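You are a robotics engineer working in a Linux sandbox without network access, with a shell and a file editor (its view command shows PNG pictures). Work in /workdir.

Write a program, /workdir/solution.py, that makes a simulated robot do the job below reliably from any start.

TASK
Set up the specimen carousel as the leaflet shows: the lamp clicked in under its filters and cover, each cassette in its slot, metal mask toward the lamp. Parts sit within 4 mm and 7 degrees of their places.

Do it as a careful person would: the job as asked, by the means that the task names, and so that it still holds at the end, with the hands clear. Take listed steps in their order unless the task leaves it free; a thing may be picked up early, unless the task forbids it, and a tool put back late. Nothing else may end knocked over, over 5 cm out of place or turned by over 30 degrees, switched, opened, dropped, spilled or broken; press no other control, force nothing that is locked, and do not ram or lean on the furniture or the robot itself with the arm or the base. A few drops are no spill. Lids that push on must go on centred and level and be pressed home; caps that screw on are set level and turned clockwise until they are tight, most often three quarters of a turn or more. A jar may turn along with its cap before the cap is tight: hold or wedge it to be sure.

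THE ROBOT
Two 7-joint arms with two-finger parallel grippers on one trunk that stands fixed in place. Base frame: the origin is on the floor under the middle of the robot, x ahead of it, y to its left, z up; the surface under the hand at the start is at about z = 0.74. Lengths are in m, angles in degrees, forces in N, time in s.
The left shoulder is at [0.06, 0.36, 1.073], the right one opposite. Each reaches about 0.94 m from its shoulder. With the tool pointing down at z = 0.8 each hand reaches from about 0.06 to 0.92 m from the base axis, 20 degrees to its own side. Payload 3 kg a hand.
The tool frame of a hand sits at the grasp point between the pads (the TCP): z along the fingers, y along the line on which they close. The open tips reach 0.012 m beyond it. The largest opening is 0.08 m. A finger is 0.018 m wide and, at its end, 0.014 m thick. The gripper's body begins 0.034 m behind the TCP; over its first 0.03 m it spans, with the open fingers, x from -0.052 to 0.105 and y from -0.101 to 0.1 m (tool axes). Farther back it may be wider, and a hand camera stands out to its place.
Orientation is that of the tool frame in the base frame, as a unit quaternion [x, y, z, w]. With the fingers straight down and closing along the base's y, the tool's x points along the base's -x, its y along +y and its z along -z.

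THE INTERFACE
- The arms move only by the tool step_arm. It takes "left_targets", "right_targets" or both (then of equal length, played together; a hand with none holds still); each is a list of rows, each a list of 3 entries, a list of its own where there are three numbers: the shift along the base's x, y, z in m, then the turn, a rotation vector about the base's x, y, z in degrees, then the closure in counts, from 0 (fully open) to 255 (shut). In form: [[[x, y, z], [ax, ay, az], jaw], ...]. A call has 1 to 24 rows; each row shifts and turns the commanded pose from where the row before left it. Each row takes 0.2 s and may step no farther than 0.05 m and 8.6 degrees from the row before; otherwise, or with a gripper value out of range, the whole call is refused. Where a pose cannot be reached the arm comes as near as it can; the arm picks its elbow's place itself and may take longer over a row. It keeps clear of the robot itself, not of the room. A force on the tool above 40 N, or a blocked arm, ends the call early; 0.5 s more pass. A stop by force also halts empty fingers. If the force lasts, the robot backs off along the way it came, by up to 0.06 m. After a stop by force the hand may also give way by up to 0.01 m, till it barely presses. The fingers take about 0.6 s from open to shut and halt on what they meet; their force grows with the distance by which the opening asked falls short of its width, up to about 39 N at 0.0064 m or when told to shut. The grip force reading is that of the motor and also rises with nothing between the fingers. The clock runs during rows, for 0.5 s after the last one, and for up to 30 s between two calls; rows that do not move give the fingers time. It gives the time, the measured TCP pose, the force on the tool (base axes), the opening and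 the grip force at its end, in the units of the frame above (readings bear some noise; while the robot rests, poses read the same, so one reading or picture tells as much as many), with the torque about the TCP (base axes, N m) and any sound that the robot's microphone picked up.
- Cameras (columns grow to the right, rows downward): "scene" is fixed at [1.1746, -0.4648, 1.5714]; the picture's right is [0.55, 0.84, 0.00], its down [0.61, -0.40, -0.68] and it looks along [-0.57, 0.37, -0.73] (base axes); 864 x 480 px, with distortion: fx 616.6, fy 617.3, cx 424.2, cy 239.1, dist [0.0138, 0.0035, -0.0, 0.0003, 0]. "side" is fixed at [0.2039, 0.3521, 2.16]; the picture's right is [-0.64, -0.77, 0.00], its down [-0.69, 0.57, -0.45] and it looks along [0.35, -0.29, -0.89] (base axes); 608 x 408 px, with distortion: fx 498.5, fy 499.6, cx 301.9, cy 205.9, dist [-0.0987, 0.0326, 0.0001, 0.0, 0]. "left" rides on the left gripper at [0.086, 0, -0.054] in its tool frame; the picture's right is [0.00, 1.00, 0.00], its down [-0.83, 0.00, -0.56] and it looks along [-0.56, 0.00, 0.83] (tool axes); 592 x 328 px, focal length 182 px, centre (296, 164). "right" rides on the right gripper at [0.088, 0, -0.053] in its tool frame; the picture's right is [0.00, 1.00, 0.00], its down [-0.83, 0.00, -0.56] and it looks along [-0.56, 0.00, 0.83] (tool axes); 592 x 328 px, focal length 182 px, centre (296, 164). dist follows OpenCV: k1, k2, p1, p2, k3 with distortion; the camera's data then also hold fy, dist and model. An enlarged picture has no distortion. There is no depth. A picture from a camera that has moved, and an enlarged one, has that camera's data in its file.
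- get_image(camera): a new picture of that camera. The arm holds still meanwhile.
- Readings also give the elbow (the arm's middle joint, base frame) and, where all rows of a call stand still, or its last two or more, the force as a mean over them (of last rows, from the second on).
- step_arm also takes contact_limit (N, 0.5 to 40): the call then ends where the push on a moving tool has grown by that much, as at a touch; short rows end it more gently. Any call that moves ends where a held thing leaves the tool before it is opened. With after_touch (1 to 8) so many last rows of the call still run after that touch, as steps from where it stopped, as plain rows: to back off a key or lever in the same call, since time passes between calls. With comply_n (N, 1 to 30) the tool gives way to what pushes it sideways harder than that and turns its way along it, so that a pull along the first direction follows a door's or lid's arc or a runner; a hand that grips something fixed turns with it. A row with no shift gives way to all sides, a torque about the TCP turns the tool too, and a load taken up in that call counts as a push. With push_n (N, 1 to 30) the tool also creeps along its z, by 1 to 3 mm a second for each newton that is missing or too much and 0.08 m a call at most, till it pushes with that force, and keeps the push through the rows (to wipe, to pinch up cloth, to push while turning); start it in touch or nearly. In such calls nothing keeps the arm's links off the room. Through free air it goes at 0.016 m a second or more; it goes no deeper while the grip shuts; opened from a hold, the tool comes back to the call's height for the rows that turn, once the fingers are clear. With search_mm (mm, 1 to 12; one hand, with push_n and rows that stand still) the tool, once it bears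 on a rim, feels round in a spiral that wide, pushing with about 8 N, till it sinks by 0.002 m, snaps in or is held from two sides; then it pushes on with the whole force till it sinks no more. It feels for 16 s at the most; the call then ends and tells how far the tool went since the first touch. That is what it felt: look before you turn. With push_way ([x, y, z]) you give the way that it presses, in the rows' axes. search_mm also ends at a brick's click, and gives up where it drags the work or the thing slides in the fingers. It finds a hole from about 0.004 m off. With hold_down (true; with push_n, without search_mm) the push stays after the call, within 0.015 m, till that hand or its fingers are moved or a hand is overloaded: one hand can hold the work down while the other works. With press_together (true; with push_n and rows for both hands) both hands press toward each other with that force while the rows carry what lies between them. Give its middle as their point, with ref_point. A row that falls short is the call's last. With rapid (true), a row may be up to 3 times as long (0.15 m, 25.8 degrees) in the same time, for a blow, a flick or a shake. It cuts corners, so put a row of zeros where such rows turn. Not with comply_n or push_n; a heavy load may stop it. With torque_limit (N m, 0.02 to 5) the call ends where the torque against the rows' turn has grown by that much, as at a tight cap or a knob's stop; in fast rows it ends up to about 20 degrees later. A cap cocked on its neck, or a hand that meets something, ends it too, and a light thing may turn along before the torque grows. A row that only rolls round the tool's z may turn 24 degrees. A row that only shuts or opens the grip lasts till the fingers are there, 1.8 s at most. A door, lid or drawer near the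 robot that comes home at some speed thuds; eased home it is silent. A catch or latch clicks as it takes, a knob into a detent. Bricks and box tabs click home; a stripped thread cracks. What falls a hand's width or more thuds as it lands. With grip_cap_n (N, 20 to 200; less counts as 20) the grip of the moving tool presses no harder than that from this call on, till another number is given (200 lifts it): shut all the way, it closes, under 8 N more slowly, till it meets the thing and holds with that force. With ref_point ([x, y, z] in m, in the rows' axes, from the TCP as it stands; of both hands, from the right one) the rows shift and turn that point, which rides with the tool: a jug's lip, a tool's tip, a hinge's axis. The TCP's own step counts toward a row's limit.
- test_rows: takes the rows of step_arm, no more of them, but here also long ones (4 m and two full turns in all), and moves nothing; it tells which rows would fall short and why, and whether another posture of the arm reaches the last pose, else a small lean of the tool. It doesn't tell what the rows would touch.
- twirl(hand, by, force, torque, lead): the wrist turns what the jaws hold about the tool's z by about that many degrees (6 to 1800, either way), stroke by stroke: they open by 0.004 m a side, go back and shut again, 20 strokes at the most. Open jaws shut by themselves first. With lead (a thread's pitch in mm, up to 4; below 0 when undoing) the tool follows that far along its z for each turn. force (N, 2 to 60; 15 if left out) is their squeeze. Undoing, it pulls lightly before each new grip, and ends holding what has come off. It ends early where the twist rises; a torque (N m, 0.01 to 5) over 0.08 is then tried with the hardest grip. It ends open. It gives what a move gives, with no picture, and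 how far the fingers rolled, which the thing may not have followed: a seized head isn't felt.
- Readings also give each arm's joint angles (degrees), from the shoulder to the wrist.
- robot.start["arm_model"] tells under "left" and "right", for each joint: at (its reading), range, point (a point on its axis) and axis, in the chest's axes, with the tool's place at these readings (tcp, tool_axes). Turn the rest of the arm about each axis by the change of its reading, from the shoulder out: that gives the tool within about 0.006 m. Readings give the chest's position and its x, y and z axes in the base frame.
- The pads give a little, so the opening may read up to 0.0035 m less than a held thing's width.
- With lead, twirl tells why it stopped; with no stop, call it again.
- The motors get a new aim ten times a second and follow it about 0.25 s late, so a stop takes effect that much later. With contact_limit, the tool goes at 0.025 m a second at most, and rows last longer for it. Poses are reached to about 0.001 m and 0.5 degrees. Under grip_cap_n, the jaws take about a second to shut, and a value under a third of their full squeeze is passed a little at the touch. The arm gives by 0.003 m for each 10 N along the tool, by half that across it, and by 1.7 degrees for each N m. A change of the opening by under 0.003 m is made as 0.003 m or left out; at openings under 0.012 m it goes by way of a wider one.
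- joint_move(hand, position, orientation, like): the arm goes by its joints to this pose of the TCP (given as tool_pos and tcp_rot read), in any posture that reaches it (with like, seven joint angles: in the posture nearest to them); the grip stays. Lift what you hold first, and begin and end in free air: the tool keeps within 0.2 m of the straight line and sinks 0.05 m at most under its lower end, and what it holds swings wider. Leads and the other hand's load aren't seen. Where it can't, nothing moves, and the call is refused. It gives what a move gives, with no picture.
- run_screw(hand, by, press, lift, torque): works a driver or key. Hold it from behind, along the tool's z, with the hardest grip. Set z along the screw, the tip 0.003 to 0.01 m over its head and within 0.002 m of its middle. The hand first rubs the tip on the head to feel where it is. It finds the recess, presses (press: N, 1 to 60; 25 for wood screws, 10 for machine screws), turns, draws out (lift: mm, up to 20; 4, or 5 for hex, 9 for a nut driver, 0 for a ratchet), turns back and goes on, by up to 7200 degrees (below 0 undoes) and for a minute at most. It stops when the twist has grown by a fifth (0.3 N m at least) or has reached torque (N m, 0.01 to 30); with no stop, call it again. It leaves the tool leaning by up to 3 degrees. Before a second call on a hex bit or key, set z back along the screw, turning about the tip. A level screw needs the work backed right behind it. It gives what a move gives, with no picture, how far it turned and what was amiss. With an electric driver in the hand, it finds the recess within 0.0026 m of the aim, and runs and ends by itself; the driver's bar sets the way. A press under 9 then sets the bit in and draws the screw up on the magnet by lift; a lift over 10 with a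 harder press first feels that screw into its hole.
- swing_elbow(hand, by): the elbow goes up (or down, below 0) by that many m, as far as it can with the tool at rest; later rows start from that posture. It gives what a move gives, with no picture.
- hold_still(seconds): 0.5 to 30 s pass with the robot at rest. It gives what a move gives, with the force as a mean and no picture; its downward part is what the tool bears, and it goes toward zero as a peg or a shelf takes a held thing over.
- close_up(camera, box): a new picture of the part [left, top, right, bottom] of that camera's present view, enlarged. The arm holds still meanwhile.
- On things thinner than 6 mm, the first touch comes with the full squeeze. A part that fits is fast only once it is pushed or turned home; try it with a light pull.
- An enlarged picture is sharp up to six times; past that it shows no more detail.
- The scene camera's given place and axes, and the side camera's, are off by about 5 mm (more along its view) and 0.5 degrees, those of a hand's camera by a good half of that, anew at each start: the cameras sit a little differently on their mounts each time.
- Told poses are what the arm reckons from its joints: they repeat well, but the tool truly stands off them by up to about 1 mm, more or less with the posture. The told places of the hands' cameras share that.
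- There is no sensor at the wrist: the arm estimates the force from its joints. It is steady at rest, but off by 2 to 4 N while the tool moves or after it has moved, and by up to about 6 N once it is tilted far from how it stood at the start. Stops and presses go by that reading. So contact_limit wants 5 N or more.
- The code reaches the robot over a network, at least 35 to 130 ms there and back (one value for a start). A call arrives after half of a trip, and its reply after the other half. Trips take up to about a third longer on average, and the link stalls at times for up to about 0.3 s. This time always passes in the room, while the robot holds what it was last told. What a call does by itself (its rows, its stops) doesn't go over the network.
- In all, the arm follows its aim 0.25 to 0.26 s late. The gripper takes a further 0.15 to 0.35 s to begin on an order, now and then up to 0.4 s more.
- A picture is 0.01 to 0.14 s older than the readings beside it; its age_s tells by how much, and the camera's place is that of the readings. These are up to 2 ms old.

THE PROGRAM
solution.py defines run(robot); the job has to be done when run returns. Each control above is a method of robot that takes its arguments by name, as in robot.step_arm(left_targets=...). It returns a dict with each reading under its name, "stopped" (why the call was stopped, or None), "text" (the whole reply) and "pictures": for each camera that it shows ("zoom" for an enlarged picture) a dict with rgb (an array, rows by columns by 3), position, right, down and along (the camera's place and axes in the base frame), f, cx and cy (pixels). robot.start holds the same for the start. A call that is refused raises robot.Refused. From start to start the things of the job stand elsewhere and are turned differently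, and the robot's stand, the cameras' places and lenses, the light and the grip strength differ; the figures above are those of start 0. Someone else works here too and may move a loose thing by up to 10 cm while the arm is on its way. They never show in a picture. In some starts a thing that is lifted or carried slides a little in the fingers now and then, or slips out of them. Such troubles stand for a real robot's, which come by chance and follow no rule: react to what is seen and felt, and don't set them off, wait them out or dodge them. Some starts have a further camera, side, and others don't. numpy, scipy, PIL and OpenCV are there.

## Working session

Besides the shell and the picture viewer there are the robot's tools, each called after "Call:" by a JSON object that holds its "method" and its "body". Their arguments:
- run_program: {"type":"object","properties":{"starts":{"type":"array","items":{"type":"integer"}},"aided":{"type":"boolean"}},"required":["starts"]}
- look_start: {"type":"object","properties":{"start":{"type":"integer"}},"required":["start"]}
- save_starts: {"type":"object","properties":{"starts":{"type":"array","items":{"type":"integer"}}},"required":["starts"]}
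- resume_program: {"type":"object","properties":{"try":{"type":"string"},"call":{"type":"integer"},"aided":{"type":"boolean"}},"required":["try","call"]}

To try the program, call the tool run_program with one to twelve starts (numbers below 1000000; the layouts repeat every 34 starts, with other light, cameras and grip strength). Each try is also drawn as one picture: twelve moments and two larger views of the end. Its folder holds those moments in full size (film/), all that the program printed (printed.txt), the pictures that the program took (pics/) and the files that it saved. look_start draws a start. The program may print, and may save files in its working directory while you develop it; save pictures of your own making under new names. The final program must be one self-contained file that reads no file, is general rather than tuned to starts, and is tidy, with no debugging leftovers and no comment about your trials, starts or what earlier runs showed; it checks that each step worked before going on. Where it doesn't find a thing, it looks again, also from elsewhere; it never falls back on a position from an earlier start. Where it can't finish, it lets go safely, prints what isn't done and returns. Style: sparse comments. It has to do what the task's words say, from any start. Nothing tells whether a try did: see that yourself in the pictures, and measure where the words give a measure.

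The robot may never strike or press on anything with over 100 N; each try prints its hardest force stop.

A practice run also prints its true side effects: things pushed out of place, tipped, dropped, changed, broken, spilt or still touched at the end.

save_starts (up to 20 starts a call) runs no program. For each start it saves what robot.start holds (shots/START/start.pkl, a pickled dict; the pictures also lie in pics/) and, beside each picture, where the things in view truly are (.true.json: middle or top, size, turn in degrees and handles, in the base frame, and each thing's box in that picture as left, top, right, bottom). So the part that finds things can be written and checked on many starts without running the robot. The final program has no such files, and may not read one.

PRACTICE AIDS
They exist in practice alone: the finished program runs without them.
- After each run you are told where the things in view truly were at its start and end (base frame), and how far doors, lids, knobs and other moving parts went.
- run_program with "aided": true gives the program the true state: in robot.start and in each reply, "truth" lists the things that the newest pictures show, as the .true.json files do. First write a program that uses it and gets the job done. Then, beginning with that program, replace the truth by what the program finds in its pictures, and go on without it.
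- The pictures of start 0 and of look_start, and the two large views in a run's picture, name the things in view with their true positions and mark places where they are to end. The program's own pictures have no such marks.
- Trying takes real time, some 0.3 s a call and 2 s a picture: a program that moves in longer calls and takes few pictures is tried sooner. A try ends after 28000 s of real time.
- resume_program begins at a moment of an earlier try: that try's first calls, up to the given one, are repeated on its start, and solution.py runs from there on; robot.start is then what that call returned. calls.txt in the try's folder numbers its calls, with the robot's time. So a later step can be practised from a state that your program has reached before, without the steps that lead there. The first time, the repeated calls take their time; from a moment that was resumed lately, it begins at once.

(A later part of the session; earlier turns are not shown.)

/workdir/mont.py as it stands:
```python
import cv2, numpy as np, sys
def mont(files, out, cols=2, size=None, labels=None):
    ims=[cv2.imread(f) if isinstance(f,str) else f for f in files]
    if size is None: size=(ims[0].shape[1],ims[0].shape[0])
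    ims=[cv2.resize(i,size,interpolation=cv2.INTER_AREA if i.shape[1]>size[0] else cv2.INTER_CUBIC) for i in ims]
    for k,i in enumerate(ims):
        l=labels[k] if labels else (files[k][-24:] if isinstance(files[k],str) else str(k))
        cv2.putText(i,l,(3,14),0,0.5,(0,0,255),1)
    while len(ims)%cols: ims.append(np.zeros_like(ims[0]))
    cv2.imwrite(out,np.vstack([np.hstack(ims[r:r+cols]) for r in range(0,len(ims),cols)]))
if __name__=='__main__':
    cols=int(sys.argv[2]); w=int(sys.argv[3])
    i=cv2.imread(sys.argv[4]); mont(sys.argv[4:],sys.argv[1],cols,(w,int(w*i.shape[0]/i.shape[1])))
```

```bash
cd /workdir && cut -c1-170 runs/040_start109/log.txt | grep -v "line_up\|gauge\|pressed" | tail -150
```

```text
 398.9   close_on #362 left black cassette cost 0.3 w 38 open 49 tip [ 3.5  0.  50. ] z [10.  0. -0.]
 402.2   58 sight black s0.87 q0.66/0.64 n372 moved 0.2 0.2 err [ 0.7 -0.8 -0.2] tilt 89.8/89 yaw -0.4 
 406.1     grasp left 37.5/37.5 True
 409.1   59 sight_load black s0.66 q0.52/0.52 n186 moved 1.5 0.8 err [ 1.  -2.1  0.2] tilt 90.5/89 yaw -0.4 
 417.4   60 sight_load black s0.70 q0.42/0.36 n351 moved 2.4 1.0 err [-0.7  0.2  0.2] tilt 44.4/44 yaw -0.2 
 418.6   61 sight_load black s0.66 q0.41/0.35 n360 moved 0.6 0.2 err [-0.5 -0.7  0.8] tilt 44.4/44 yaw -0.2 
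 422.3     grasp right 25.3/25.6 True
 424.8   62 sight_load black s0.75 q0.46/0.47 n357 moved 1.2 0.5 err [-0.3  0.5  0.8] tilt 44.3/44 yaw -0.3 
 424.8   hand_over True
 436.4   63 sight_load black s0.46 q0.49/0.49 n175 moved 1.1 0.2 err [-0.5 -0.5  0.6] tilt 0.8/1 yaw -0.3 
 442.0   64 sight_load black s0.33 q0.55/0.55 n168 moved 0.4 0.3 err [-0.3  0.1  0.2] tilt 0.5/1 yaw 0.5 
 442.9   65 sight_load black s0.33 q0.55/0.55 n168 moved 0.3 0.2 err [-0.6 -0.6  0.3] tilt 1.1/1 yaw -0.1 
 447.4    #399 step_arm stopped in row 15 (right hand): the force on the tool changed by as much as was asked; the [] [array([-1.7, -0.8,  2.3])]
 451.1 MOVE #403 orange cassette []
 457.1   67 sight orange s0.75 q0.66/0.66 n186 moved 0.1 0.5 err [-0.5 -0.3  1. ] tilt 82.5/82 yaw 0.2 
 457.1   close_on #408 right orange cassette cost 0.4 w 38 open 49 tip [ 3.5  0.  50. ] z [10.  0. -0.]
 461.4   68 sight orange s0.87 q0.69/0.68 n372 moved 0.1 0.1 err [-0.5 -0.4  1.1] tilt 82.4/82 yaw 0.2 
 465.2     grasp right 37.0/37.5 True
 468.1   69 sight_load orange s0.70 q0.54/0.54 n179 moved 0.4 0.7 err [-0.7 -0.7  0.7] tilt 82.4/82 yaw 0.1 
 479.0   70 sight_load orange s0.62 q0.33/0.38 n357 moved 0.8 0.3 err [ 0.2 -0.6  0.5] tilt 45.2/45 yaw 0.3 
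 480.2   71 sight_load orange s0.56 q0.33/0.30 n361 moved 0.4 0.1 err [-0.2 -0.7  0.3] tilt 45.2/45 yaw 0.3 
 483.9     grasp left 25.3/25.6 True
 486.4   72 sight_load orange s0.78 q0.47/0.53 n357 moved 0.5 0.3 err [ 1.  -0.6 -0. ] tilt 45.2/45 yaw 0.1 
 486.4   hand_over True
 495.2   73 sight_load orange s0.40 q0.23/0.23 n168 moved 1.2 0.2 err [-0.4 -0.4  0.2] tilt 1.0/1 yaw 0.4 
 497.7   74 sight_load orange s0.41 q0.30/0.30 n168 moved 0.3 0.2 err [-0.3 -0.9  0. ] tilt 1.0/1 yaw -0.2 
 498.6   75 sight_load orange s0.44 q0.35/0.35 n168 moved 0.5 0.3 err [-0.  -0.4 -0. ] tilt 0.7/1 yaw -0.0 
 503.0    #446 step_arm stopped in row 14 (left hand): the force on the tool changed by as much as was asked; the  [] [array([-0.2,  0.1,  1.3])]
 506.2 MOVE #450 purple cassette []
 513.0   77 sight purple s0.75 q0.71/0.71 n186 moved 1.1 0.9 err [ 0.1 -0.9  0.6] tilt 90.4/89 yaw -0.1 
 513.0   78 recheck rack s0.52 q0.25/0.25 n300 moved 0.0 0.0  UNSURE
 531.3 stock  cloth 21
 537.3   80 sight purple s0.75 q0.70/0.70 n186 moved 0.8 0.7 err [-0.  -0.7  0.7] tilt 90.4/89 yaw -0.1 
 537.3   81 recheck rack s0.53 q0.25/0.25 n300 moved 0.0 0.0  UNSURE
 537.3   close_on #495 right purple cassette cost 0.9 w 38 open 50 tip [ 3.5  0.  77. ] z [10.  0. -0.]
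 541.0   82 sight purple s0.87 q0.73/0.71 n372 moved 0.1 0.4 err [ 0.1 -0.7  0.6] tilt 90.1/89 yaw -0.1 
 544.8     grasp right 37.5/37.5 True
 547.7   83 sight_load purple s0.72 q0.60/0.60 n181 moved 0.3 1.0 err [ 0.  -0.1  1.3] tilt 89.7/89 yaw -0.3 
 556.1   84 sight_load purple s0.70 q0.38/0.44 n361 moved 1.1 0.6 err [ 0.5 -0.5  0.7] tilt 45.0/45 yaw -0.1 
 557.2   85 sight_load purple s0.70 q0.45/0.41 n326 moved 0.7 0.6 err [ 0.3 -0.6  0.2] tilt 45.0/45 yaw 0.2 
 560.9     grasp left 25.3/25.6 True
 563.7   86 sight_load purple s0.82 q0.47/0.52 n353 moved 0.6 0.4 err [-0.  -0.8 -0.3] tilt 44.9/45 yaw 0.2 
 563.7   hand_over True
 573.5   87 sight_load purple s0.59 q0.32/0.32 n168 moved 1.2 0.4 err [-0.2 -0.7  0.1] tilt 0.4/1 yaw -0.0 
 579.1   88 sight_load purple s0.60 q0.41/0.41 n168 moved 0.4 0.1 err [ 0.  -0.9  0.2] tilt 1.0/1 yaw -0.1 
 580.0   89 sight_load purple s0.59 q0.40/0.40 n168 moved 0.6 0.3 err [-0.1 -0.4 -0.1] tilt 1.0/1 yaw 0.2 
 584.3    #533 step_arm stopped in row 14 (left hand): the force on the tool changed by as much as was asked; the  [] [array([ 0.5, -0.4,  1.6])]
 587.6 MOVE #537 yellow cassette []
 587.6 MOVE #537 blue cassette ['yellow cassette']
 595.3   91 sight blue s0.72 q0.74/0.74 n181 moved 0.7 0.3 err [-0.2 -0.9  0.8] tilt 80.3/80 yaw 0.3 
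 595.3   close_on #542 right blue cassette cost 1.7 w 38 open 44 tip [ 7.  0. 23.] z [10.  0. -0.]
 599.2   92 sight blue s0.83 q0.77/0.74 n368 moved 0.1 0.5 err [-0.3 -0.8  0.9] tilt 79.9/80 yaw 0.4 
 603.2     grasp right 37.2/37.5 True
 606.1   93 sight_load blue s0.69 q0.70/0.70 n178 moved 0.4 0.5 err [-0.1 -0.8  0.3] tilt 80.2/80 yaw -0.1 
 608.2   94 sight_load blue s0.72 q0.49/0.49 n179 moved 0.4 0.4 err [-0.  -0.4  0.6] tilt 89.9/90 yaw -0.1 
 615.1   95 sight blue s0.75 q0.57/0.57 n187 moved 3.5 0.9 err [-0.  -0.7  0.1] tilt 89.5/89 yaw -0.3 
 615.1   put_down True
 619.6   96 sight yellow s0.68 q0.68/0.68 n171 moved 0.6 179.4 err [-0.1 -0.7  1.7] tilt 89.0/90 yaw -0.1 
 619.6   close_on #563 right yellow cassette cost 0.5 w 38 open 49 tip [ 6.8  0.  51.8] z [9.7 0.  2.6]
 624.7   97 sight yellow s0.78 q0.71/0.67 n352 moved 0.3 0.4 err [-0.1 -0.7  1.4] tilt 89.4/90 yaw -0.1 
 628.5     grasp right 37.5/37.5 True
 628.5     way_out [0. 0. 8.] [-8.6  8.4  0. ]
 637.4     trails_cloth True
 649.5     trails_cloth True
 661.0     trails_cloth True
 692.9     trails_cloth False
 692.9   98 sight_load yellow s0.69 q0.46/0.46 n186 moved 2.4 0.8 err [0.2 0.1 0.5] tilt 134.9/135 yaw -0.2 
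 706.4   99 sight_load yellow s0.64 q0.35/0.39 n369 moved 1.4 0.4 err [-0.2 -0.2  1.3] tilt 47.7/47 yaw 0.0 
 707.7   100 sight_load yellow s0.61 q0.33/0.35 n368 moved 0.6 0.1 err [ 0.6 -0.7  0.9] tilt 47.6/47 yaw 0.1 
 711.5     grasp left 25.3/25.6 True
 714.0   101 sight_load yellow s0.78 q0.51/0.53 n347 moved 0.3 0.4 err [ 0.2 -0.6  0.8] tilt 47.5/47 yaw 0.2 
 714.0   hand_over True
 725.0   102 sight_load yellow s0.56 q0.52/0.52 n166 moved 1.5 0.4 err [-0.5  0.1  0.2] tilt 0.9/1 yaw -0.3 
 730.8   103 sight_load yellow s0.52 q0.55/0.55 n166 moved 0.9 0.3 err [ 0.1 -0.6  0.8] tilt 0.8/1 yaw 0.0 
 731.9   104 sight_load yellow s0.54 q0.54/0.54 n167 moved 0.5 0.2 err [-0.4  0.   0.2] tilt 0.7/1 yaw -0.1 
 736.2    #633 step_arm stopped in row 14 (left hand): the force on the tool changed by as much as was asked; the  [] [array([-1.6, -1.6,  1.2])]
 740.3 MOVE #638 teal cassette []
 748.1   106 sight teal s0.61 q0.63/0.63 n185 moved 1.0 1.3 err [-0.8 -0.2  1. ] tilt 95.7/96 yaw -0.3 
 748.1   close_on #643 right teal cassette cost 1.4 w 38 open 50 tip [ 6.4  1.1 42.7] z [9.5 1.7 2.6]
 751.6   107 sight teal s0.73 q0.63/0.59 n377 moved 0.1 0.8 err [-0.6 -0.2  1.1] tilt 95.0/96 yaw -0.4 
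 760.1     grasp right 39.9/37.5 True
 763.0   108 sight_load teal s0.64 q0.63/0.63 n180 moved 2.8 8.9 err [-0.2 -0.3  0.7] tilt 95.5/96 yaw -0.4 
 772.6   109 sight_load teal s0.68 q0.45/0.50 n368 moved 1.0 1.3 err [0.7 0.1 0.8] tilt 48.1/48 yaw 0.1 
 773.9   110 sight_load teal s0.69 q0.43/0.45 n356 moved 0.6 0.2 err [-0.3 -0.1  0.5] tilt 48.0/48 yaw 0.3 
 777.7     grasp left 25.3/25.6 True
 780.0   111 sight_load teal s0.78 q0.64/0.60 n336 moved 0.5 0.5 err [-0.1 -0.2  0.1] tilt 47.9/48 yaw 0.2 
 780.0   hand_over True
 787.8   112 sight_load teal s0.46 q0.38/0.38 n168 moved 0.6 0.6 err [ 0.6 -0.6  0.2] tilt 0.6/1 yaw -0.9 
 793.4   113 sight_load teal s0.48 q0.37/0.37 n168 moved 0.4 1.0 err [ 0.2 -1.   0.3] tilt 0.8/1 yaw -0.0 
 794.4   114 sight_load teal s0.48 q0.44/0.44 n169 moved 0.4 0.3 err [0.1 0.1 0.3] tilt 0.8/1 yaw -0.2 
 798.7    #680 step_arm stopped in row 14 (left hand): the force on the tool changed by as much as was asked; the  [] [array([ 0.9, -0.4,  3. ])]
 802.5 MOVE #684 pink cassette []
 810.0   116 sight pink s0.73 q0.56/0.56 n189 moved 2.4 1.0 err [ 2.2  0.1 -1.3] tilt 90.1/90 yaw 0.1 
 810.0   close_on #689 right pink cassette cost 5.7 w 31 open 43 tip [-4.5 -1.6  8. ] z [-9.4 -3.4 -0. ]
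 813.6   117 sight pink s0.83 q0.56/0.53 n376 moved 0.8 0.5 err [ 3.1  0.1 -1.1] tilt 90.3/90 yaw 0.2 
 817.4     grasp right 36.1/31.0 False
 817.4 !! the fingers missed the pink cassette
 821.0 MOVE #696 pink cassette []
 824.2   118 sight pink s0.73 q0.57/0.57 n201 moved 2.2 1.5 err [ 0.9 -0.1 -1.6] tilt 89.1/90 yaw -0.7 
 828.2   119 sight pink s0.73 q0.49/0.49 n188 moved 2.9 1.6 err [ 3.7  0.2 -1.1] tilt 90.7/90 yaw 0.3 
 828.2   PUSH #703 right pink cassette roll 27 [ -3.8  -3.4 -13.5] [-0.3 -0.1 20. ] lean 2 rack [ 634.8 -160.5  750.2]
 852.9   120 recheck blue s0.23 q0.02/0.01 n547 moved 0.0 0.0 err [-0.  -0.7  0.1] tilt 89.5/89 yaw -0.3 UNSURE
 852.9 stock  cloth 27
 852.9     look_for pink cassette off 3 mm 48 deg roll 24 err [-0.3 -0.5 -0. ] tilt 90.0/90 yaw -0.5 rack [ 637.3 -160.6  750.1]
 874.1   122 sight pink s0.74 q0.55/0.55 n202 moved 1.9 1.8 err [ 0.9 -0.6 -1.5] tilt 89.3/90 yaw -1.0 
 879.5   123 sight pink s0.59 q0.54/0.54 n185 moved 2.4 1.0 err [-0.4 -0.3  0.5] tilt 89.9/90 yaw -0.7 
 879.5   124 recheck rack s0.22 q0.25/0.25 n212 moved 0.0 0.0  UNSURE
 896.8   125 recheck blue s0.63 q0.16/0.15 n705 moved 0.0 0.0 err [  88.3 -126.3  -10.4] tilt 89.5/90 yaw 84.6 UNSURE
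 896.8 stock blue ? cloth 30
 913.8   127 sight pink s0.73 q0.61/0.61 n191 moved 0.3 1.6 err [-0.4 -0.3  0. ] tilt 90.2/90 yaw -0.5 
 913.8   close_on #796 right pink cassette cost 4.4 w 31 open 43 tip [-6.4 -2.3  8. ] z [-9.4 -3.4 -0. ]
 918.7   128 sight pink s0.84 q0.63/0.59 n365 moved 0.2 0.4 err [-0.5 -0.2  0.2] tilt 90.2/90 yaw -0.4 
 922.7     grasp right 30.0/31.0 True
 925.6   129 sight_load pink s0.57 q0.62/0.62 n169 moved 0.8 0.3 err [-0.3 -0.2  0.4] tilt 90.1/90 yaw 0.5 
 941.5   130 sight_load pink s0.49 q0.37/0.39 n348 moved 1.1 0.2 err [ 0.4 -0.3  0.5] tilt 44.4/44 yaw 0.5 
 942.8   131 sight_load pink s0.53 q0.35/0.44 n348 moved 0.8 0.3 err [0.  0.2 0.5] tilt 44.4/44 yaw 0.3 
 946.5     grasp left 25.3/25.6 True
 949.0   132 sight_load pink s0.55 q0.36/0.52 n362 moved 0.7 0.2 err [0.4 0.2 0.2] tilt 44.6/45 yaw 0.5 
 949.0   hand_over True
 960.5   133 sight_load pink s0.29 q0.51/0.51 n175 moved 1.1 0.4 err [ 0.2 -0.1  0.1] tilt 0.6/1 yaw 0.0 
 966.1   134 sight_load pink s0.28 q0.52/0.52 n175 moved 0.3 0.3 err [ 0.4 -0.2 -0.4] tilt 0.7/1 yaw 0.3 
 967.0   135 sight_load pink s0.28 q0.48/0.48 n174 moved 0.4 0.1 err [ 0.6 -0.1 -0. ] tilt 0.6/1 yaw 0.8 
 971.3    #836 step_arm stopped in row 14 (left hand): the force on the tool changed by as much as was asked; the  [] [array([-0.6,  2.1,  3.3])]
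 975.4 MOVE #841 blue cassette []
 992.6 stock blue ? cloth 28
1061.9 stock blue ? cloth 26
1061.9 !! the blue cassette wasn't found
1061.9 MOVE #958 blue cassette []
1103.1 stock blue ? cloth 28
1157.8 stock blue ? cloth 29
1157.8 !! the blue cassette wasn't found
1157.8 MOVE #1070 blue cassette []
1200.0 stock blue ? cloth 28
1258.1 stock blue ? cloth 27
1258.1 !! the blue cassette wasn't found
1258.1 MOVE #1185 blue cassette []
1298.1 stock blue ? cloth 30
1354.5 stock blue ? cloth 27
1354.5 !! the blue cassette wasn't found
1354.5 MOVE #1297 blue cassette []
1398.0 stock blue ? cloth 29
1450.0 stock blue ? cloth 27
1450.0 !! the blue cassette wasn't found
1450.0 MOVE #1407 blue cassette []
1494.4 stock blue ? cloth 29
1546.5 stock blue ? cloth 26
1546.5 !! the blue cassette wasn't found
1546.5 STOP Enough()
1573.1 !! Not done: blue cassette
1573.1 OFF: blue 224.0mm 92deg
```

```bash
cd /workdir && ls runs/040_start109 && cat rec.py && ls runs/040_start109/rec | tail -40 && cat runs/040_start109/log.txt | head -12 | cut -c1-200
```

```text
calls.txt
film
film.png
log.txt
pics
printed.txt
rec
solution.py
import sys,glob,pickle
from lib import *
from mont import mont
np.set_printoptions(precision=2,suppress=True,linewidth=170)
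SHAPES={'carousel':carousel_shape,'leaflet':leaflet_shape,'rack':rack_shape,'lamp':lamp_shape,'cover':cover_shape,'narrow filter':lambda:filter_shape('amber',16.4,95),'wide filter':lambda:filter_shape('sky',25.5,113)}
_c={}
def part(name,P):
    if name not in _c: _c[name]=SHAPES[name]() if name in SHAPES else cassette_shape(name.split()[0])
    p=Part(name,_c[name])
    if P is not None: p.place(P); p.pose=P
    return p
class Cam: pass
def rundir(r): return (glob.glob('/workdir/runs/%s'%r) or sorted(glob.glob('/workdir/runs/%s*'%r)))[-1]
def load(r,n):
    d=pickle.load(open(n if isinstance(n,str) else glob.glob(rundir(r)+'/rec/%03d_*'%n)[0],'rb')); V=[]; cams={}
    for v in d['views']:
        c=cams.setdefault(v['cam'],Cam()); c.name,c.offset,c.gain=v['cam'],v['offset'],v['gain']
        w=View(cv2.imdecode(v['png'],1),v['told'],v['f'],v['centre'],c,v['blockers'],1); w.shrink=v['shrink']; V.append(w)
    d['V']=V; d['part']=part(d['name'],d['pose']); d['K']=[part(*k) for k in d['known']]; return d
def draw(v,items,known=join(),z=1.5):
    im=cv2.resize(np.clip(v.rgb*v.camera.gain,0,255).astype(np.uint8)[...,::-1],None,fx=z,fy=z,interpolation=cv2.INTER_CUBIC)
    for sh,P in items:
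        p,n,pa=outline(sh,P,v,known)
        if not len(p): continue
        m,g,gr=edges_near(v,p,n,pa,0.001)
        for u,gg,mm in zip(v.project(p),g,m):
            c=tuple(np.int32(np.round((u+0.5)*z-0.5)).tolist()); cv2.circle(im,c,1,(0,255,0) if gg>0.3 and abs(mm)<0.0007 else (0,0,255),-1)
    return im
if __name__=='__main__':
    ims=[];lab=[]
    for a in sys.argv[2:]:
        d=load(sys.argv[1],int(a))
        for v in d['V']:
            items=[(d['part'].shape,d['pose'])]+[(k.shape,k.pose) for k in d['K'] if d['tag']=='stock' or k.name=='carousel']
            ims.append(draw(v,items,join() if d['tag']=='stock' else join(*[k.boxes for k in d['K'] if k.name!='carousel']),1 if d['tag']=='stock' else 1.2)); lab.append(a+' '+d['tag']+' '+v.camera.name)
    if d['tag']=='stock': mont(ims[:8],'v/a.png',2,(880,320),lab[:8])
    else: mont(ims,'v/a.png',2 if len(ims)<5 else 3,(710,394) if len(ims)<5 else (532,295),lab)
134_sight_load_pink.pkl
135_sight_load_pink.pkl
136_gauge_pink.pkl
137_stock_carousel.pkl
138_stock_carousel.pkl
139_stock_carousel.pkl
140_stock_carousel.pkl
141_stock_carousel.pkl
142_stock_carousel.pkl
143_stock_carousel.pkl
144_stock_carousel.pkl
145_stock_carousel.pkl
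146_stock_carousel.pkl
147_stock_carousel.pkl
148_stock_carousel.pkl
start
state1070
state1185
state119
state1297
state1407
state145
state171
state197
state244
state249
state357
state403
state450
state537
state638
state684
state696
state841
state93
state958
trail576_True.png
trail581_True.png
trail586_True.png
trail601_False.png
  72.9 stock  cloth 20
  72.9 cams [(array([ 3. ,  3.1, -1.5,  0.4, -0. , -0.1]), array([103.4,  98.6,  98.3])), (array([-0. , -0.6, -1.9,  0.1,  0.1,  0.2]), array([104.4,  98. ,  97.9]))]
  72.9 MOVE #93 lamp []
 106.0   2 sight lamp s0.67 q0.55/0.55 n101 moved 0.9 0.6 err [ 0.5 -1.2  0. ] tilt 0.2/0 
 106.0   close_on #97 left lamp cost 0.0 w 16 open 28 tip [ 0.  0. 78.] z [  0.   0. -10.]
 109.2   3 sight lamp s0.71 q0.55/0.48 n204 moved 0.5 0.5 err [ 0.7 -0.7 -0. ] tilt 0.4/0 
 113.2     grasp left 15.0/15.5 True
 116.1   4 sight_load lamp s0.52 q0.23/0.23 n100 moved 0.4 0.2 err [ 0.  -0.4 -0.3] tilt 0.6/0 
 118.7   5 sight_load lamp s0.39 q0.30/0.30 n101 moved 0.6 0.3 err [-0.2 -1.  -0.2] tilt 0.4/0 
 118.7     line_up [  0.4   1.2 -44.8] 0.4 deg carousel s0.13 q0.59/0.59 n375 0.0
 121.3   6 sight_load lamp s0.29 q0.20/0.20 n89 moved 0.3 0.2 err [ 0.5 -0.1  0.3] tilt 0.2/1 
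 121.3     line_up [  0.5  -0.1 -21.2] 0.3 deg carousel s0.13 q0.60/0.60 n366 0.0002
```

View /workdir/runs/040_start109/film.png

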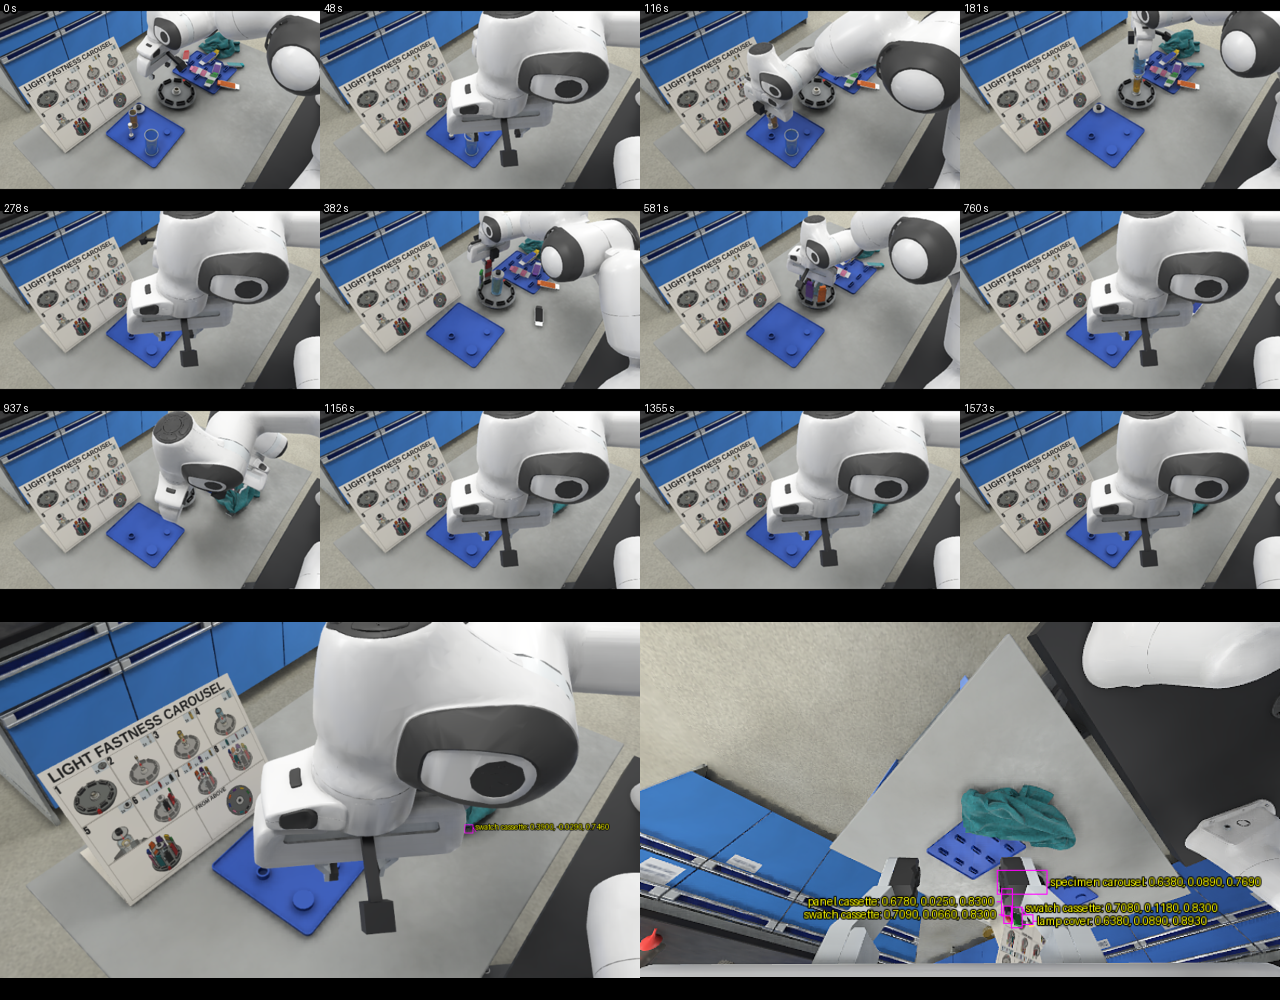

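```bash
cd /workdir && ls runs/040_start109/film && python3 mont.py v/a.png 2 640 runs/040_start109/rec/trail*.png && sed -n 570,606p runs/040_start109/calls.txt | cut -c1-220
```

```text
00_0s.png
01_48s.png
02_116s.png
03_181s.png
04_278s.png
05_382s.png
06_581s.png
07_760s.png
08_937s.png
09_1156s.png
10_1355s.png
11_1573s.png
570 629.5 s step_arm
571 630.7 s step_arm
572 632.2 s step_arm
573 633.6 s step_arm
574 634.9 s step_arm
575 637.4 s joint_move
576 637.5 s close_up
577 640.2 s step_arm
578 646.3 s step_arm
579 648.4 s step_arm
580 649.5 s joint_move
581 649.6 s close_up
582 652.0 s step_arm
583 658.1 s step_arm
584 660.2 s step_arm
585 661.0 s joint_move
586 661.0 s close_up
587 664.0 s step_arm
588 665.1 s step_arm
589 666.9 s joint_move
590 668.6 s joint_move
591 673.1 s step_arm
592 674.5 s step_arm
593 679.8 s step_arm
594 681.4 s step_arm
595 682.7 s step_arm
596 683.7 s joint_move
597 686.0 s joint_move
598 688.3 s joint_move
599 690.3 s step_arm
600 692.9 s joint_move
601 692.9 s close_up
602 693.0 s close_up
603 695.8 s joint_move
604 698.6 s joint_move
605 701.3 s joint_move
606 702.4 s step_arm
```

View /workdir/v/a.png

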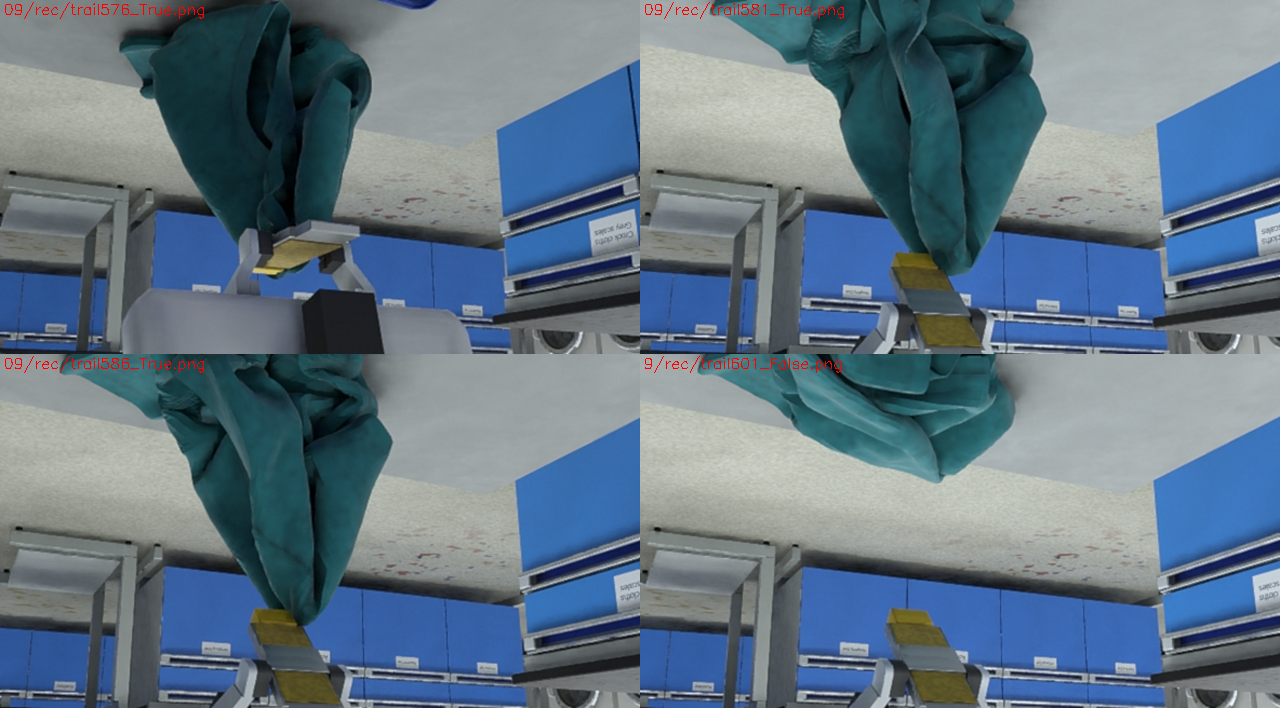

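```bash
cd /workdir && ls runs/040_start109/rec | grep -E "^1(0[4-9]|1|2)" | tr '\n' ' '; python3 rec.py 040_start109 106 108 109 116 && sed -n 638,660p runs/040_start109/calls.txt | tr '\n' ';'
```

```text
104_sight_load_yellow.pkl 105_gauge_yellow.pkl 106_sight_teal.pkl 107_sight_teal.pkl 108_sight_load_teal.pkl 109_sight_load_teal.pkl 110_sight_load_teal.pkl 111_sight_load_teal.pkl 112_sight_load_teal.pkl 113_sight_load_teal.pkl 114_sight_load_teal.pkl 115_gauge_teal.pkl 116_sight_pink.pkl 117_sight_pink.pkl 118_sight_pink.pkl 119_sight_pink.pkl 120_recheck_blue.pkl 121_stock_carousel.pkl 122_sight_pink.pkl 123_sight_pink.pkl 124_recheck_rack.pkl 125_recheck_blue.pkl 126_stock_carousel.pkl 127_sight_pink.pkl 128_sight_pink.pkl 129_sight_load_pink.pkl 638 740.3 s close_up;639 742.9 s step_arm;640 745.5 s joint_move;641 748.1 s joint_move;642 748.2 s close_up;643 748.3 s close_up;644 751.6 s step_arm;645 751.6 s close_up;646 752.6 s step_arm;647 754.6 s step_arm;648 760.1 s step_arm;649 761.7 s step_arm;650 763.0 s step_arm;651 763.1 s close_up;652 765.5 s joint_move;653 767.6 s joint_move;654 768.6 s step_arm;655 770.6 s joint_move;656 772.6 s joint_move;657 772.7 s close_up;658 772.7 s close_up;659 773.9 s step_arm;660 773.9 s close_up;
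```

View /workdir/v/a.png

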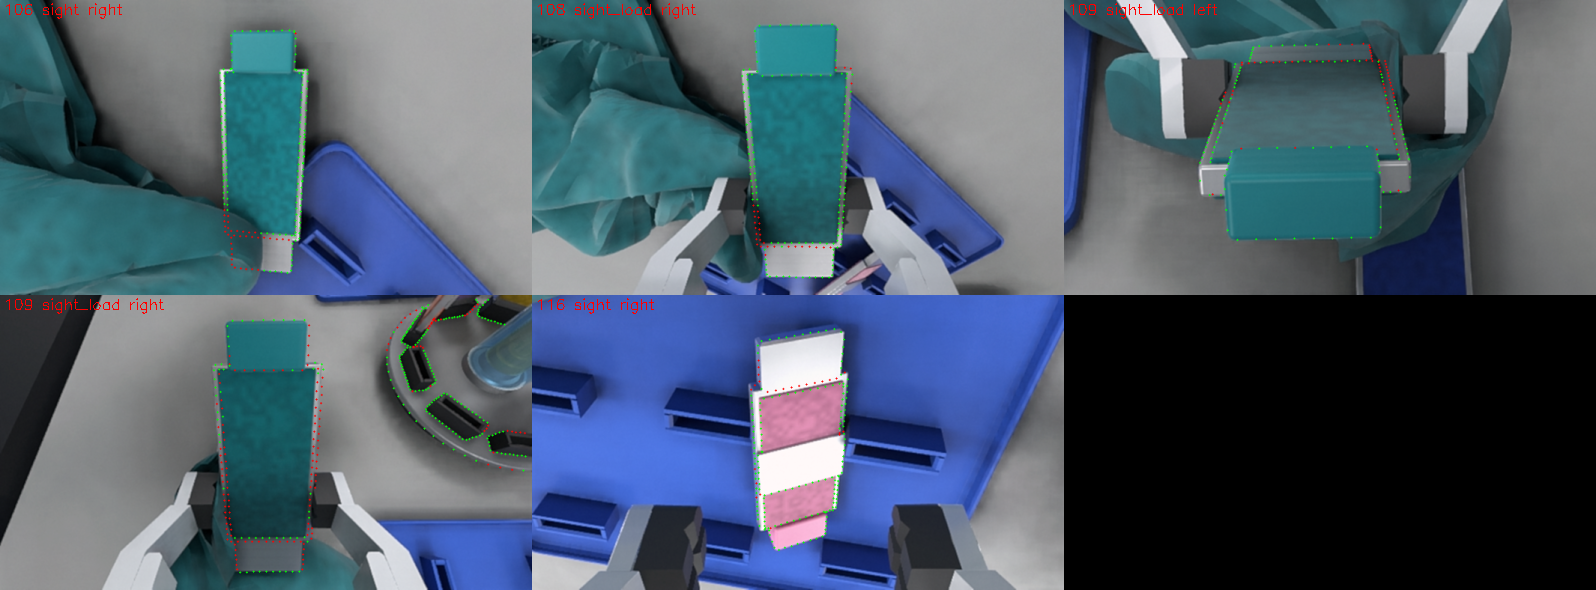

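```bash
cd /workdir && sed -n 545,868p src/g_job.py
```

```text
        self.go(taker, gets[-1])
        for distance in (BACK, 0.03):
            tool = part.pose @ grip["tool"]
            if distance < BACK:
                taker.line(backed(tool, distance))
            corners = apply(part.pose, part.shape.corners)
            self.confirm_load(giver, self.look(taker, corners), self.look(giver, corners))
            if differ(tool, part.pose @ grip["tool"], 0.012, 12):
                raise Trouble(f"the {part.name} has shifted in the {giver.name} hand")
        tool = part.pose @ grip["tool"]
        taker.line(backed(tool, 0.016))
        taker.line(tool, step=0.004, touch=7)
        for short in (0, 2 * MM, 3.5 * MM):
            if short:
                taker.line(backed(tool, short))
            if apart(backed(tool, short), taker.tool)[0] < 3 * MM and taker.grasp(grip["width"]):
                break
            taker.set_jaws(grip["width"] + 16 * MM)
        else:
            taker.line(backed(taker.tool))
            part.sure = False
            raise Trouble(f"the {taker.name} hand missed the {part.name}")
        giver.release(6 * MM)
        part.pose = backed(taker.tool, -short) @ inverse(grip["tool"])
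        taker.hold(part)
        giver.line(backed(giver.tool), step=0.02)
        corners = apply(part.pose, part.shape.corners)
        self.sight_load(taker, self.look(taker, corners), self.look(giver, corners))
        return True

    def free_spots(self):
        """Bare places on the table, those in both arms' reach first."""
        spots = GRID[11:56:3, 20:-20:3].reshape(-1, 3)
        taken = np.vstack([GRID[self.ground[1] <= 0.5]] + [part.middle for part in self.loose()])
        spots = spots[size(spots[:, None, :2] - taken[:, :2]).min(1) > 0.075]
        room = clearance(pose(spots)[:, None] @ drum(75, (2, 150)), self.obstacles()[1:], 0.05)
        order = np.argsort(size((spots - (0.42, 0, TABLE)) * (1.3, 1, 0)) - 2 * room)
        return spots[order][room[order] > 0][:60]

    def put_down(self, arm):
        """Puts the held part on a free place; whether there was one."""
        plan = resting_track(arm, self.free_spots(), join(self.obstacles(), self.seats(self.parts)))
        if not plan:
            return False
        (tool, postures), part, grip = plan, arm.held, arm.grip
        self.go(arm, postures[-1])
        if part.sure and self.sight_load(arm) and not differ(grip, arm.grip, 5 * MM, 6):
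            arm.line(raised(tool, 0.02))
        if not arm.line(raised(tool, 0.005), step=0.004, touch=6)["stopped"]:
            arm.line(raised(tool, -0.008 if part.shape.is_round else 1.5 * MM), step=0.0012, touch=6)
        arm.release()
        part.place(part.pose)
        arm.line(backed(arm.tool, 0.02), step=0.01)
        arm.shift(0.06 * Z)
        self.sight(part, [self.look(arm, apply(part.pose, part.shape.corners))])
        return True

    def unload(self, arm):
        """Lowers a load that can't be laid down as it should until it touches, over a free place if there is a way."""
        part = arm.held
        tools = join(pose(self.free_spots()[:10] + 0.02 * Z)[:, None] @ turn(Z, np.arange(0, 360, 90)) @ FROM_ABOVE)
        if len(tools):
            postures, cost = follow(arm, [tools, raised(tools, 0.16)], hand_boxes(0.05), self.obstacles(), 5 * MM)
            cost += travel(arm, postures[:, -1]) + 0.02 * np.arange(len(tools))
            if np.isfinite(cost.min()):
                self.attempt(self.go, arm, postures[cost.argmin(), -1])
        if arm.held:
            arm.shift(Z * (TABLE - arm.tool[2, 3]), step=0.005, touch=6)
            arm.release(0.01)
            part.lose()
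            arm.line(backed(arm.tool), touch=15)

    # ------------------------------------------------------------ seating

    def line_up(self, arm, turned):
        """The tool's pose that puts the held part on its seat, from one picture of both."""
        part = arm.held
        place = self.carousel.pose @ part.seat
        view = self.look(arm, apply(part.pose, part.shape.corners), apply(place, CUBE * (0.03, 0.03, 0)),
                         self.carousel.middle + CUBE * (0.04, 0.04, 0))
        self.confirm_load(arm, view)
        goal = self.sight_carousel(arm, view) @ part.seat @ turned @ inverse(arm.grip)
        if size((goal - arm.tool)[:2, 3]) > 0.02 or apart(goal, arm.tool)[1] > 8:
            raise Trouble(f"the {part.name} has shifted in the hand")
        return goal

    def seat(self, arm):
        """Sets the held part in its place; whether the arm reaches it with this grip."""
        part = arm.held
        (turned,), (postures,), (cost,) = seat_tracks(arm, part, inverse(arm.grip)[None],
                                                      self.carousel.pose @ part.seat, self.obstacles())
        if not np.isfinite(cost) or angle(arm.grip[:3, 2], -Z) > 40:
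            return False
        self.go(arm, postures[-1])
        goal = self.line_up(arm, turned)
        hover = (arm.tool - goal)[2, 3]
        arm.line(raised(goal, hover))
        try:
            arm.line(raised(goal, part.mouth + 7 * MM), step=0.005, touch=9)
            for height in (5, 4):
                goal = self.line_up(arm, turned)
                arm.line(raised(goal, part.mouth + height * MM), touch=9)
            self.press_home(arm, goal)
        except Trouble:
            if arm.held:
                arm.shift(Z * (hover - (arm.tool - goal)[2, 3]), step=0.01)
            raise
        self.leave(arm, turned)
        return True

    def leave(self, arm, turned):
        """Lets go of a part on its seat, and sets it upright again if it comes to lean."""
        part, found = arm.held, arm.held.shape.grips
        grip = found[np.abs(found["tool"] @ arm.grip - np.eye(4)).sum((1, 2)).argmin()]
        for again in (True, True, False):
            place = self.carousel.pose @ part.seat
            goal = place @ turned @ inverse(arm.grip)
            if size((goal - arm.tool)[:2, 3]) > 0.7 * MM and part in self.cassettes:
                arm.line(raised(goal, (arm.tool - goal)[2, 3]), step=0.002, touch=8)
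            arm.release()
            arm.line(backed(arm.tool, 0.02), step=0.007)
            arm.shift(0.04 * Z)
            view = self.inspect(arm, part)
            if not (again and self.leans(part)):
                break
            self.close_on(arm, part, grip, [view])
        self.settle(part)

    def leans(self, part):
        place = self.carousel.pose @ part.seat
        return (part in self.cassettes and part.sure and part.off(place, 2.7 * MM, 3.5)
                and not part.off(place, 5.5 * MM, 7))

    def press_home(self, arm, goal):
        part = arm.held

        def to_go():
            return (arm.tool - goal)[2, 3]

        def press(force):
            return arm.line(raised(goal, -(4 + 0.7 * force) * MM), step=0.002, touch=force)["text"]

        sounds = press(part.push)
        if to_go() > 0.4 * part.mouth:
            part.misses.append(goal)
            if len(part.misses) % 2:
                raise Trouble(f"the {part.name} didn't go in")
            reply = arm.pause(4, push_n=part.push + 3, search_mm=4, push_way=[0, 0, -1])
            arm.check(reply)
            sounds += reply["text"]
        if to_go() > 0.4 * part.mouth:
            part.sure = len(part.misses) % 4 > 0
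            raise Trouble(f"the {part.name} didn't go home")
        if part is self.tower[0] and "heard" not in sounds and "heard" not in press(32):
            raise Trouble(f"the {part.name} didn't click in")

    def gauge(self, part, views):
        """Measures how a part stands on its seat."""
        place = self.carousel.pose @ part.seat
        part.place(place)
        finder = Finder(part.looks, views, self.known(part))
        fit = finder.best(place @ turn(Y, np.array([0, -3, 3])), SEATED, place) if part in self.cassettes else None
        if not fit or fit.quality < 0.33:
            other = finder.near(place)
            fit = fit if fit and fit.quality > other.quality - 0.05 else other
        part.place(fit.pose)
        part.sure = fit.quality > 0.2

    def inspect(self, arm, part):
        """Looks at a part on its seat from near by; gives the view."""
        place = self.carousel.pose @ part.seat
        view = self.look(arm, apply(place, part.shape.corners), self.carousel.middle + CUBE * (0.05, 0.05, 0))
        part.place(place)
        self.sight_carousel(arm, view)
        self.gauge(part, [view])
        return view

    def settle(self, part):
        """Counts a part as seated once it is seen in its place."""
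        part.seated = False
        if not part.sure or part.off(self.carousel.pose @ part.seat, 3.8 * MM, 6):
            part.sure = False
            self.look_for(part)
            if part.off(self.carousel.pose @ part.seat, 3.8 * MM, 6):
                raise Trouble(f"the {part.name} doesn't sit right")
        part.place(self.carousel.pose @ part.seat)
        part.seated = True

    def straighten(self, part):
        """Takes a cassette that leans in its slot by the tab, and sets it upright."""
        plans = []
        for arm in self.arms:
            found = part.shape.grips[part.shape.grips["seats"]]
            turned, postures, cost = seat_tracks(arm, part, found["tool"], self.carousel.pose @ part.seat,
                                                 self.obstacles(part))
            k = (cost + found["cost"]).argmin()
            plans.append((cost[k] + found["cost"][k], arm, found[k], turned[k], postures[k, -1]))
        cost, arm, grip, turned, posture = min(plans, key=lambda plan: plan[0])
        if np.isfinite(cost):
            arm.set_jaws(grip["width"] + 9 * MM)
            self.go(arm, posture)
            part.seated = False
            view = self.inspect(arm, part)
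            if not self.leans(part):
                return self.settle(part)
            self.close_on(arm, part, grip, [view])
            self.leave(arm, turned)

    def review(self):
        """Looks the carousel over from above, and sees to the parts that no longer stand as they were left."""
        top, views = self.carousel.middle + 0.1 * Z, []
        for arm, towards in itertools.product(self.arms, (-150, -90, -30, 60)):
            if len(views) < 2 * (1 + self.arms.index(arm)) and self.face(arm, top, towards * arm.side, 18, 0.22):
                views.append(self.look(arm, top + CUBE * (0.09, 0.09, 0.02),
                                       self.carousel.middle + CUBE * (0.07, 0.07, 0)))
        if not views:
            return
        self.sight_carousel(arm, views[-1])
        doubted = []
        for part in [part for part in self.cassettes + self.tower[-1:] if part.seated]:
            self.gauge(part, views)
            if not part.sure or part.off(self.carousel.pose @ part.seat, 3 * MM, 4):
                doubted.append(part)
            part.place(self.carousel.pose @ part.seat)
        for part in doubted:
            part.sure = part in self.cassettes
            self.attempt(self.straighten if part.sure else self.settle, part)

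    # ------------------------------------------------------------ the whole

    def move(self, part, waiting=()):
        """Brings a part to its seat, or aside if other parts are waiting for it to be out of their way."""
        if not self.carousel.sure:
            self.look_for(self.carousel)
        laying = self.laying_grips(part)
        ends = {arm: laying if waiting else self.seating_grips(arm, part) for arm in self.arms}
        if not any(arm.held is part for arm in self.arms):
            if not part.sure:
                self.look_for(part)
            self.pick(part, ends, list(waiting))
        for _ in range(4):
            arm, = [arm for arm in self.arms if arm.held is part]
            if not waiting and self.seat(arm):
                return
            if not waiting and self.hand_over(arm, ends[arm.other]):
                continue
            if self.put_down(arm):
                return
            if not self.hand_over(arm, laying):
                break
        raise Trouble(f"no way on with the {part.name}")

    def let_go(self, keep=None):
        """Puts down what the hands hold."""
        for arm in self.arms:
            if arm.held and not (arm.held is keep and keep.sure):
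                arm.layings += 1
                if arm.layings > 2:
                    self.unload(arm)
                else:
                    self.move(arm.held, [self.carousel])

    def seats(self, parts):
        return join(*[self.carousel.pose @ part.seat @ part.shape.boxes for part in parts])

    def make_room(self):
        """Puts aside the parts that would be hard to get at by their turn, when the carousel has filled."""
        for part in self.loose():
            ahead = [other for other in self.parts[:self.parts.index(part)] if not other.seated]
            if ahead and part.sure and not part.stuck and (part.vetted is None or part.off(part.vetted, 8 * MM, 8)):
                bare, ends = self.obstacles(*self.loose()), dict.fromkeys(self.arms, self.laying_grips(part))
                now, then = [(self.plan_pick(part, ends, fixed) or [30])[0]
                             for fixed in (bare, join(bare, self.seats(ahead)))]
                if then > min(max(now + 1, 4), 9) and (then > now or size(part.middle - self.carousel.middle) < 0.3):
                    self.move(part, [self.carousel])
                else:
                    part.vetted = part.pose

    def attempt(self, step, *arguments):
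        try:
            step(*arguments)
        except Trouble as trouble:
            print(trouble)
            self.withdraw()

    def fetch(self, part, tidy):
        self.let_go(keep=part)
        if tidy and not any(arm.held for arm in self.arms):
            self.make_room()
        self.move(part)

    def install(self, part):
        for arm in self.arms:
            arm.chain.shunned.clear()
        for tried in range(TRIES):
            if not part.seated and not part.stuck:
                self.attempt(self.fetch, part, tried < 3)

    def work(self):
        self.begin()
        for _ in range(3):
            missing = [part for part in self.parts if not part.seated and not part.stuck]
            if self.carousel.pose is None or not missing:
                break
            for part in missing:
                if part not in self.tower or all(other.seated for other in self.tower[:self.tower.index(part)]):
                    self.install(part)
            self.attempt(self.let_go)
            self.attempt(self.review)

    def finish(self):
        self.attempt(self.let_go)
        for arm in self.arms:
            if arm.held:
                self.attempt(self.unload, arm)
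            self.attempt(self.park, arm)
        missing = [part.name for part in self.parts if not part.seated]
        print("Not done: " + ", ".join(missing) if missing else "The carousel is set up.")


def run(robot):
    job = Job(robot)
    job.attempt(job.work)
    job.finish()
```

```bash
cd /workdir && grep -n "def grasp" -A22 src/b_arm.py; grep -n "def table_colours" -A48 src/e_vision.py; grep -n "def approachable" -A32 src/f_plan.py
```

```text
263:    def grasp(self, width):
264-        """Shuts the fingers as far as their full force needs; whether they met something of that width."""
265-        self.set_jaws(width - 11 * MM if width > 24 * MM else 0)
266-        self.shut = True
267-        return -4 * MM < self.opening - width < 3 * MM
268-
269-    def release(self, room=4 * MM):
270-        self.held = None
271-        self.set_jaws(self.opening + 2 * room + MM)
38:def approachable(part, fixed, cloth):
39-    """The grips by which a hand gets at a part where it lies, with their costs and the room beside each finger."""
40-    found = part.shape.grips
41-    tilt = angle((part.pose @ found["tool"])[:, :3, 2], -Z)
42-    found, tilt = found[tilt < 48], tilt[tilt < 48]
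43-    tools = part.pose @ found["tool"]
44-
45-    def room_for(poses, boxes):
46-        return clearance(poses[:, None] @ boxes, fixed, 5 * MM) / MM
47-
48-    hand = hand_boxes(found["width"].max(initial=0) + 8 * MM)
49-    way = np.minimum.reduce([room_for(tools, PALM)] + [room_for(poses, hand) for poses in (
50-        backed(tools, 0.03), backed(tools), raised(tools, 0.03), raised(tools, 0.07))])
51-    costs = np.full((len(ROOMS), len(found)), np.inf)
52-    for width, (k, (room, cost)) in itertools.product(np.unique(found["width"]), enumerate(ROOMS.items())):
53-        some = (found["width"] == width) & (way > 0) & (costs.min(0) > cost + 0.3)
54-        swept = fingers(width + 2 * room, room)
55-        tight = room_for(tools[some], swept)
56-        loose = np.minimum(way[some], room_for(backed(tools[some], 3 * MM), swept))
57-        costs[k, some] = np.where((tight > -2.5) & (loose > -1.5),
58-                                  cost + np.maximum(0, 0.5 - tight) + 3 * (1 - loose / 5) ** 2, np.inf)
59-    found["cost"] += costs.min(0) + (tilt / 40) ** 2
60-    for missed in part.misses:
61-        found["cost"] += 3 * np.exp(-size((tools - missed)[:, :3, 3] / 0.012) ** 2)
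62-    found["cost"] += (5 - clearance(tools[:, None] @ hand, cloth, 5 * MM) / MM) / 4
63-    free = np.isfinite(found["cost"])
64-    return found[free], np.array(list(ROOMS))[costs.argmin(0)][free]
65-
66-
67-def way_out(arm, fixed):
68-    """The shift that brings a part that was just taken hold of out from under things, so that it can be lifted."""
69-    part = arm.held
70-    ways = heading(azimuth(part.pose[:3, 2]) + np.arange(0, 360, 45))
```

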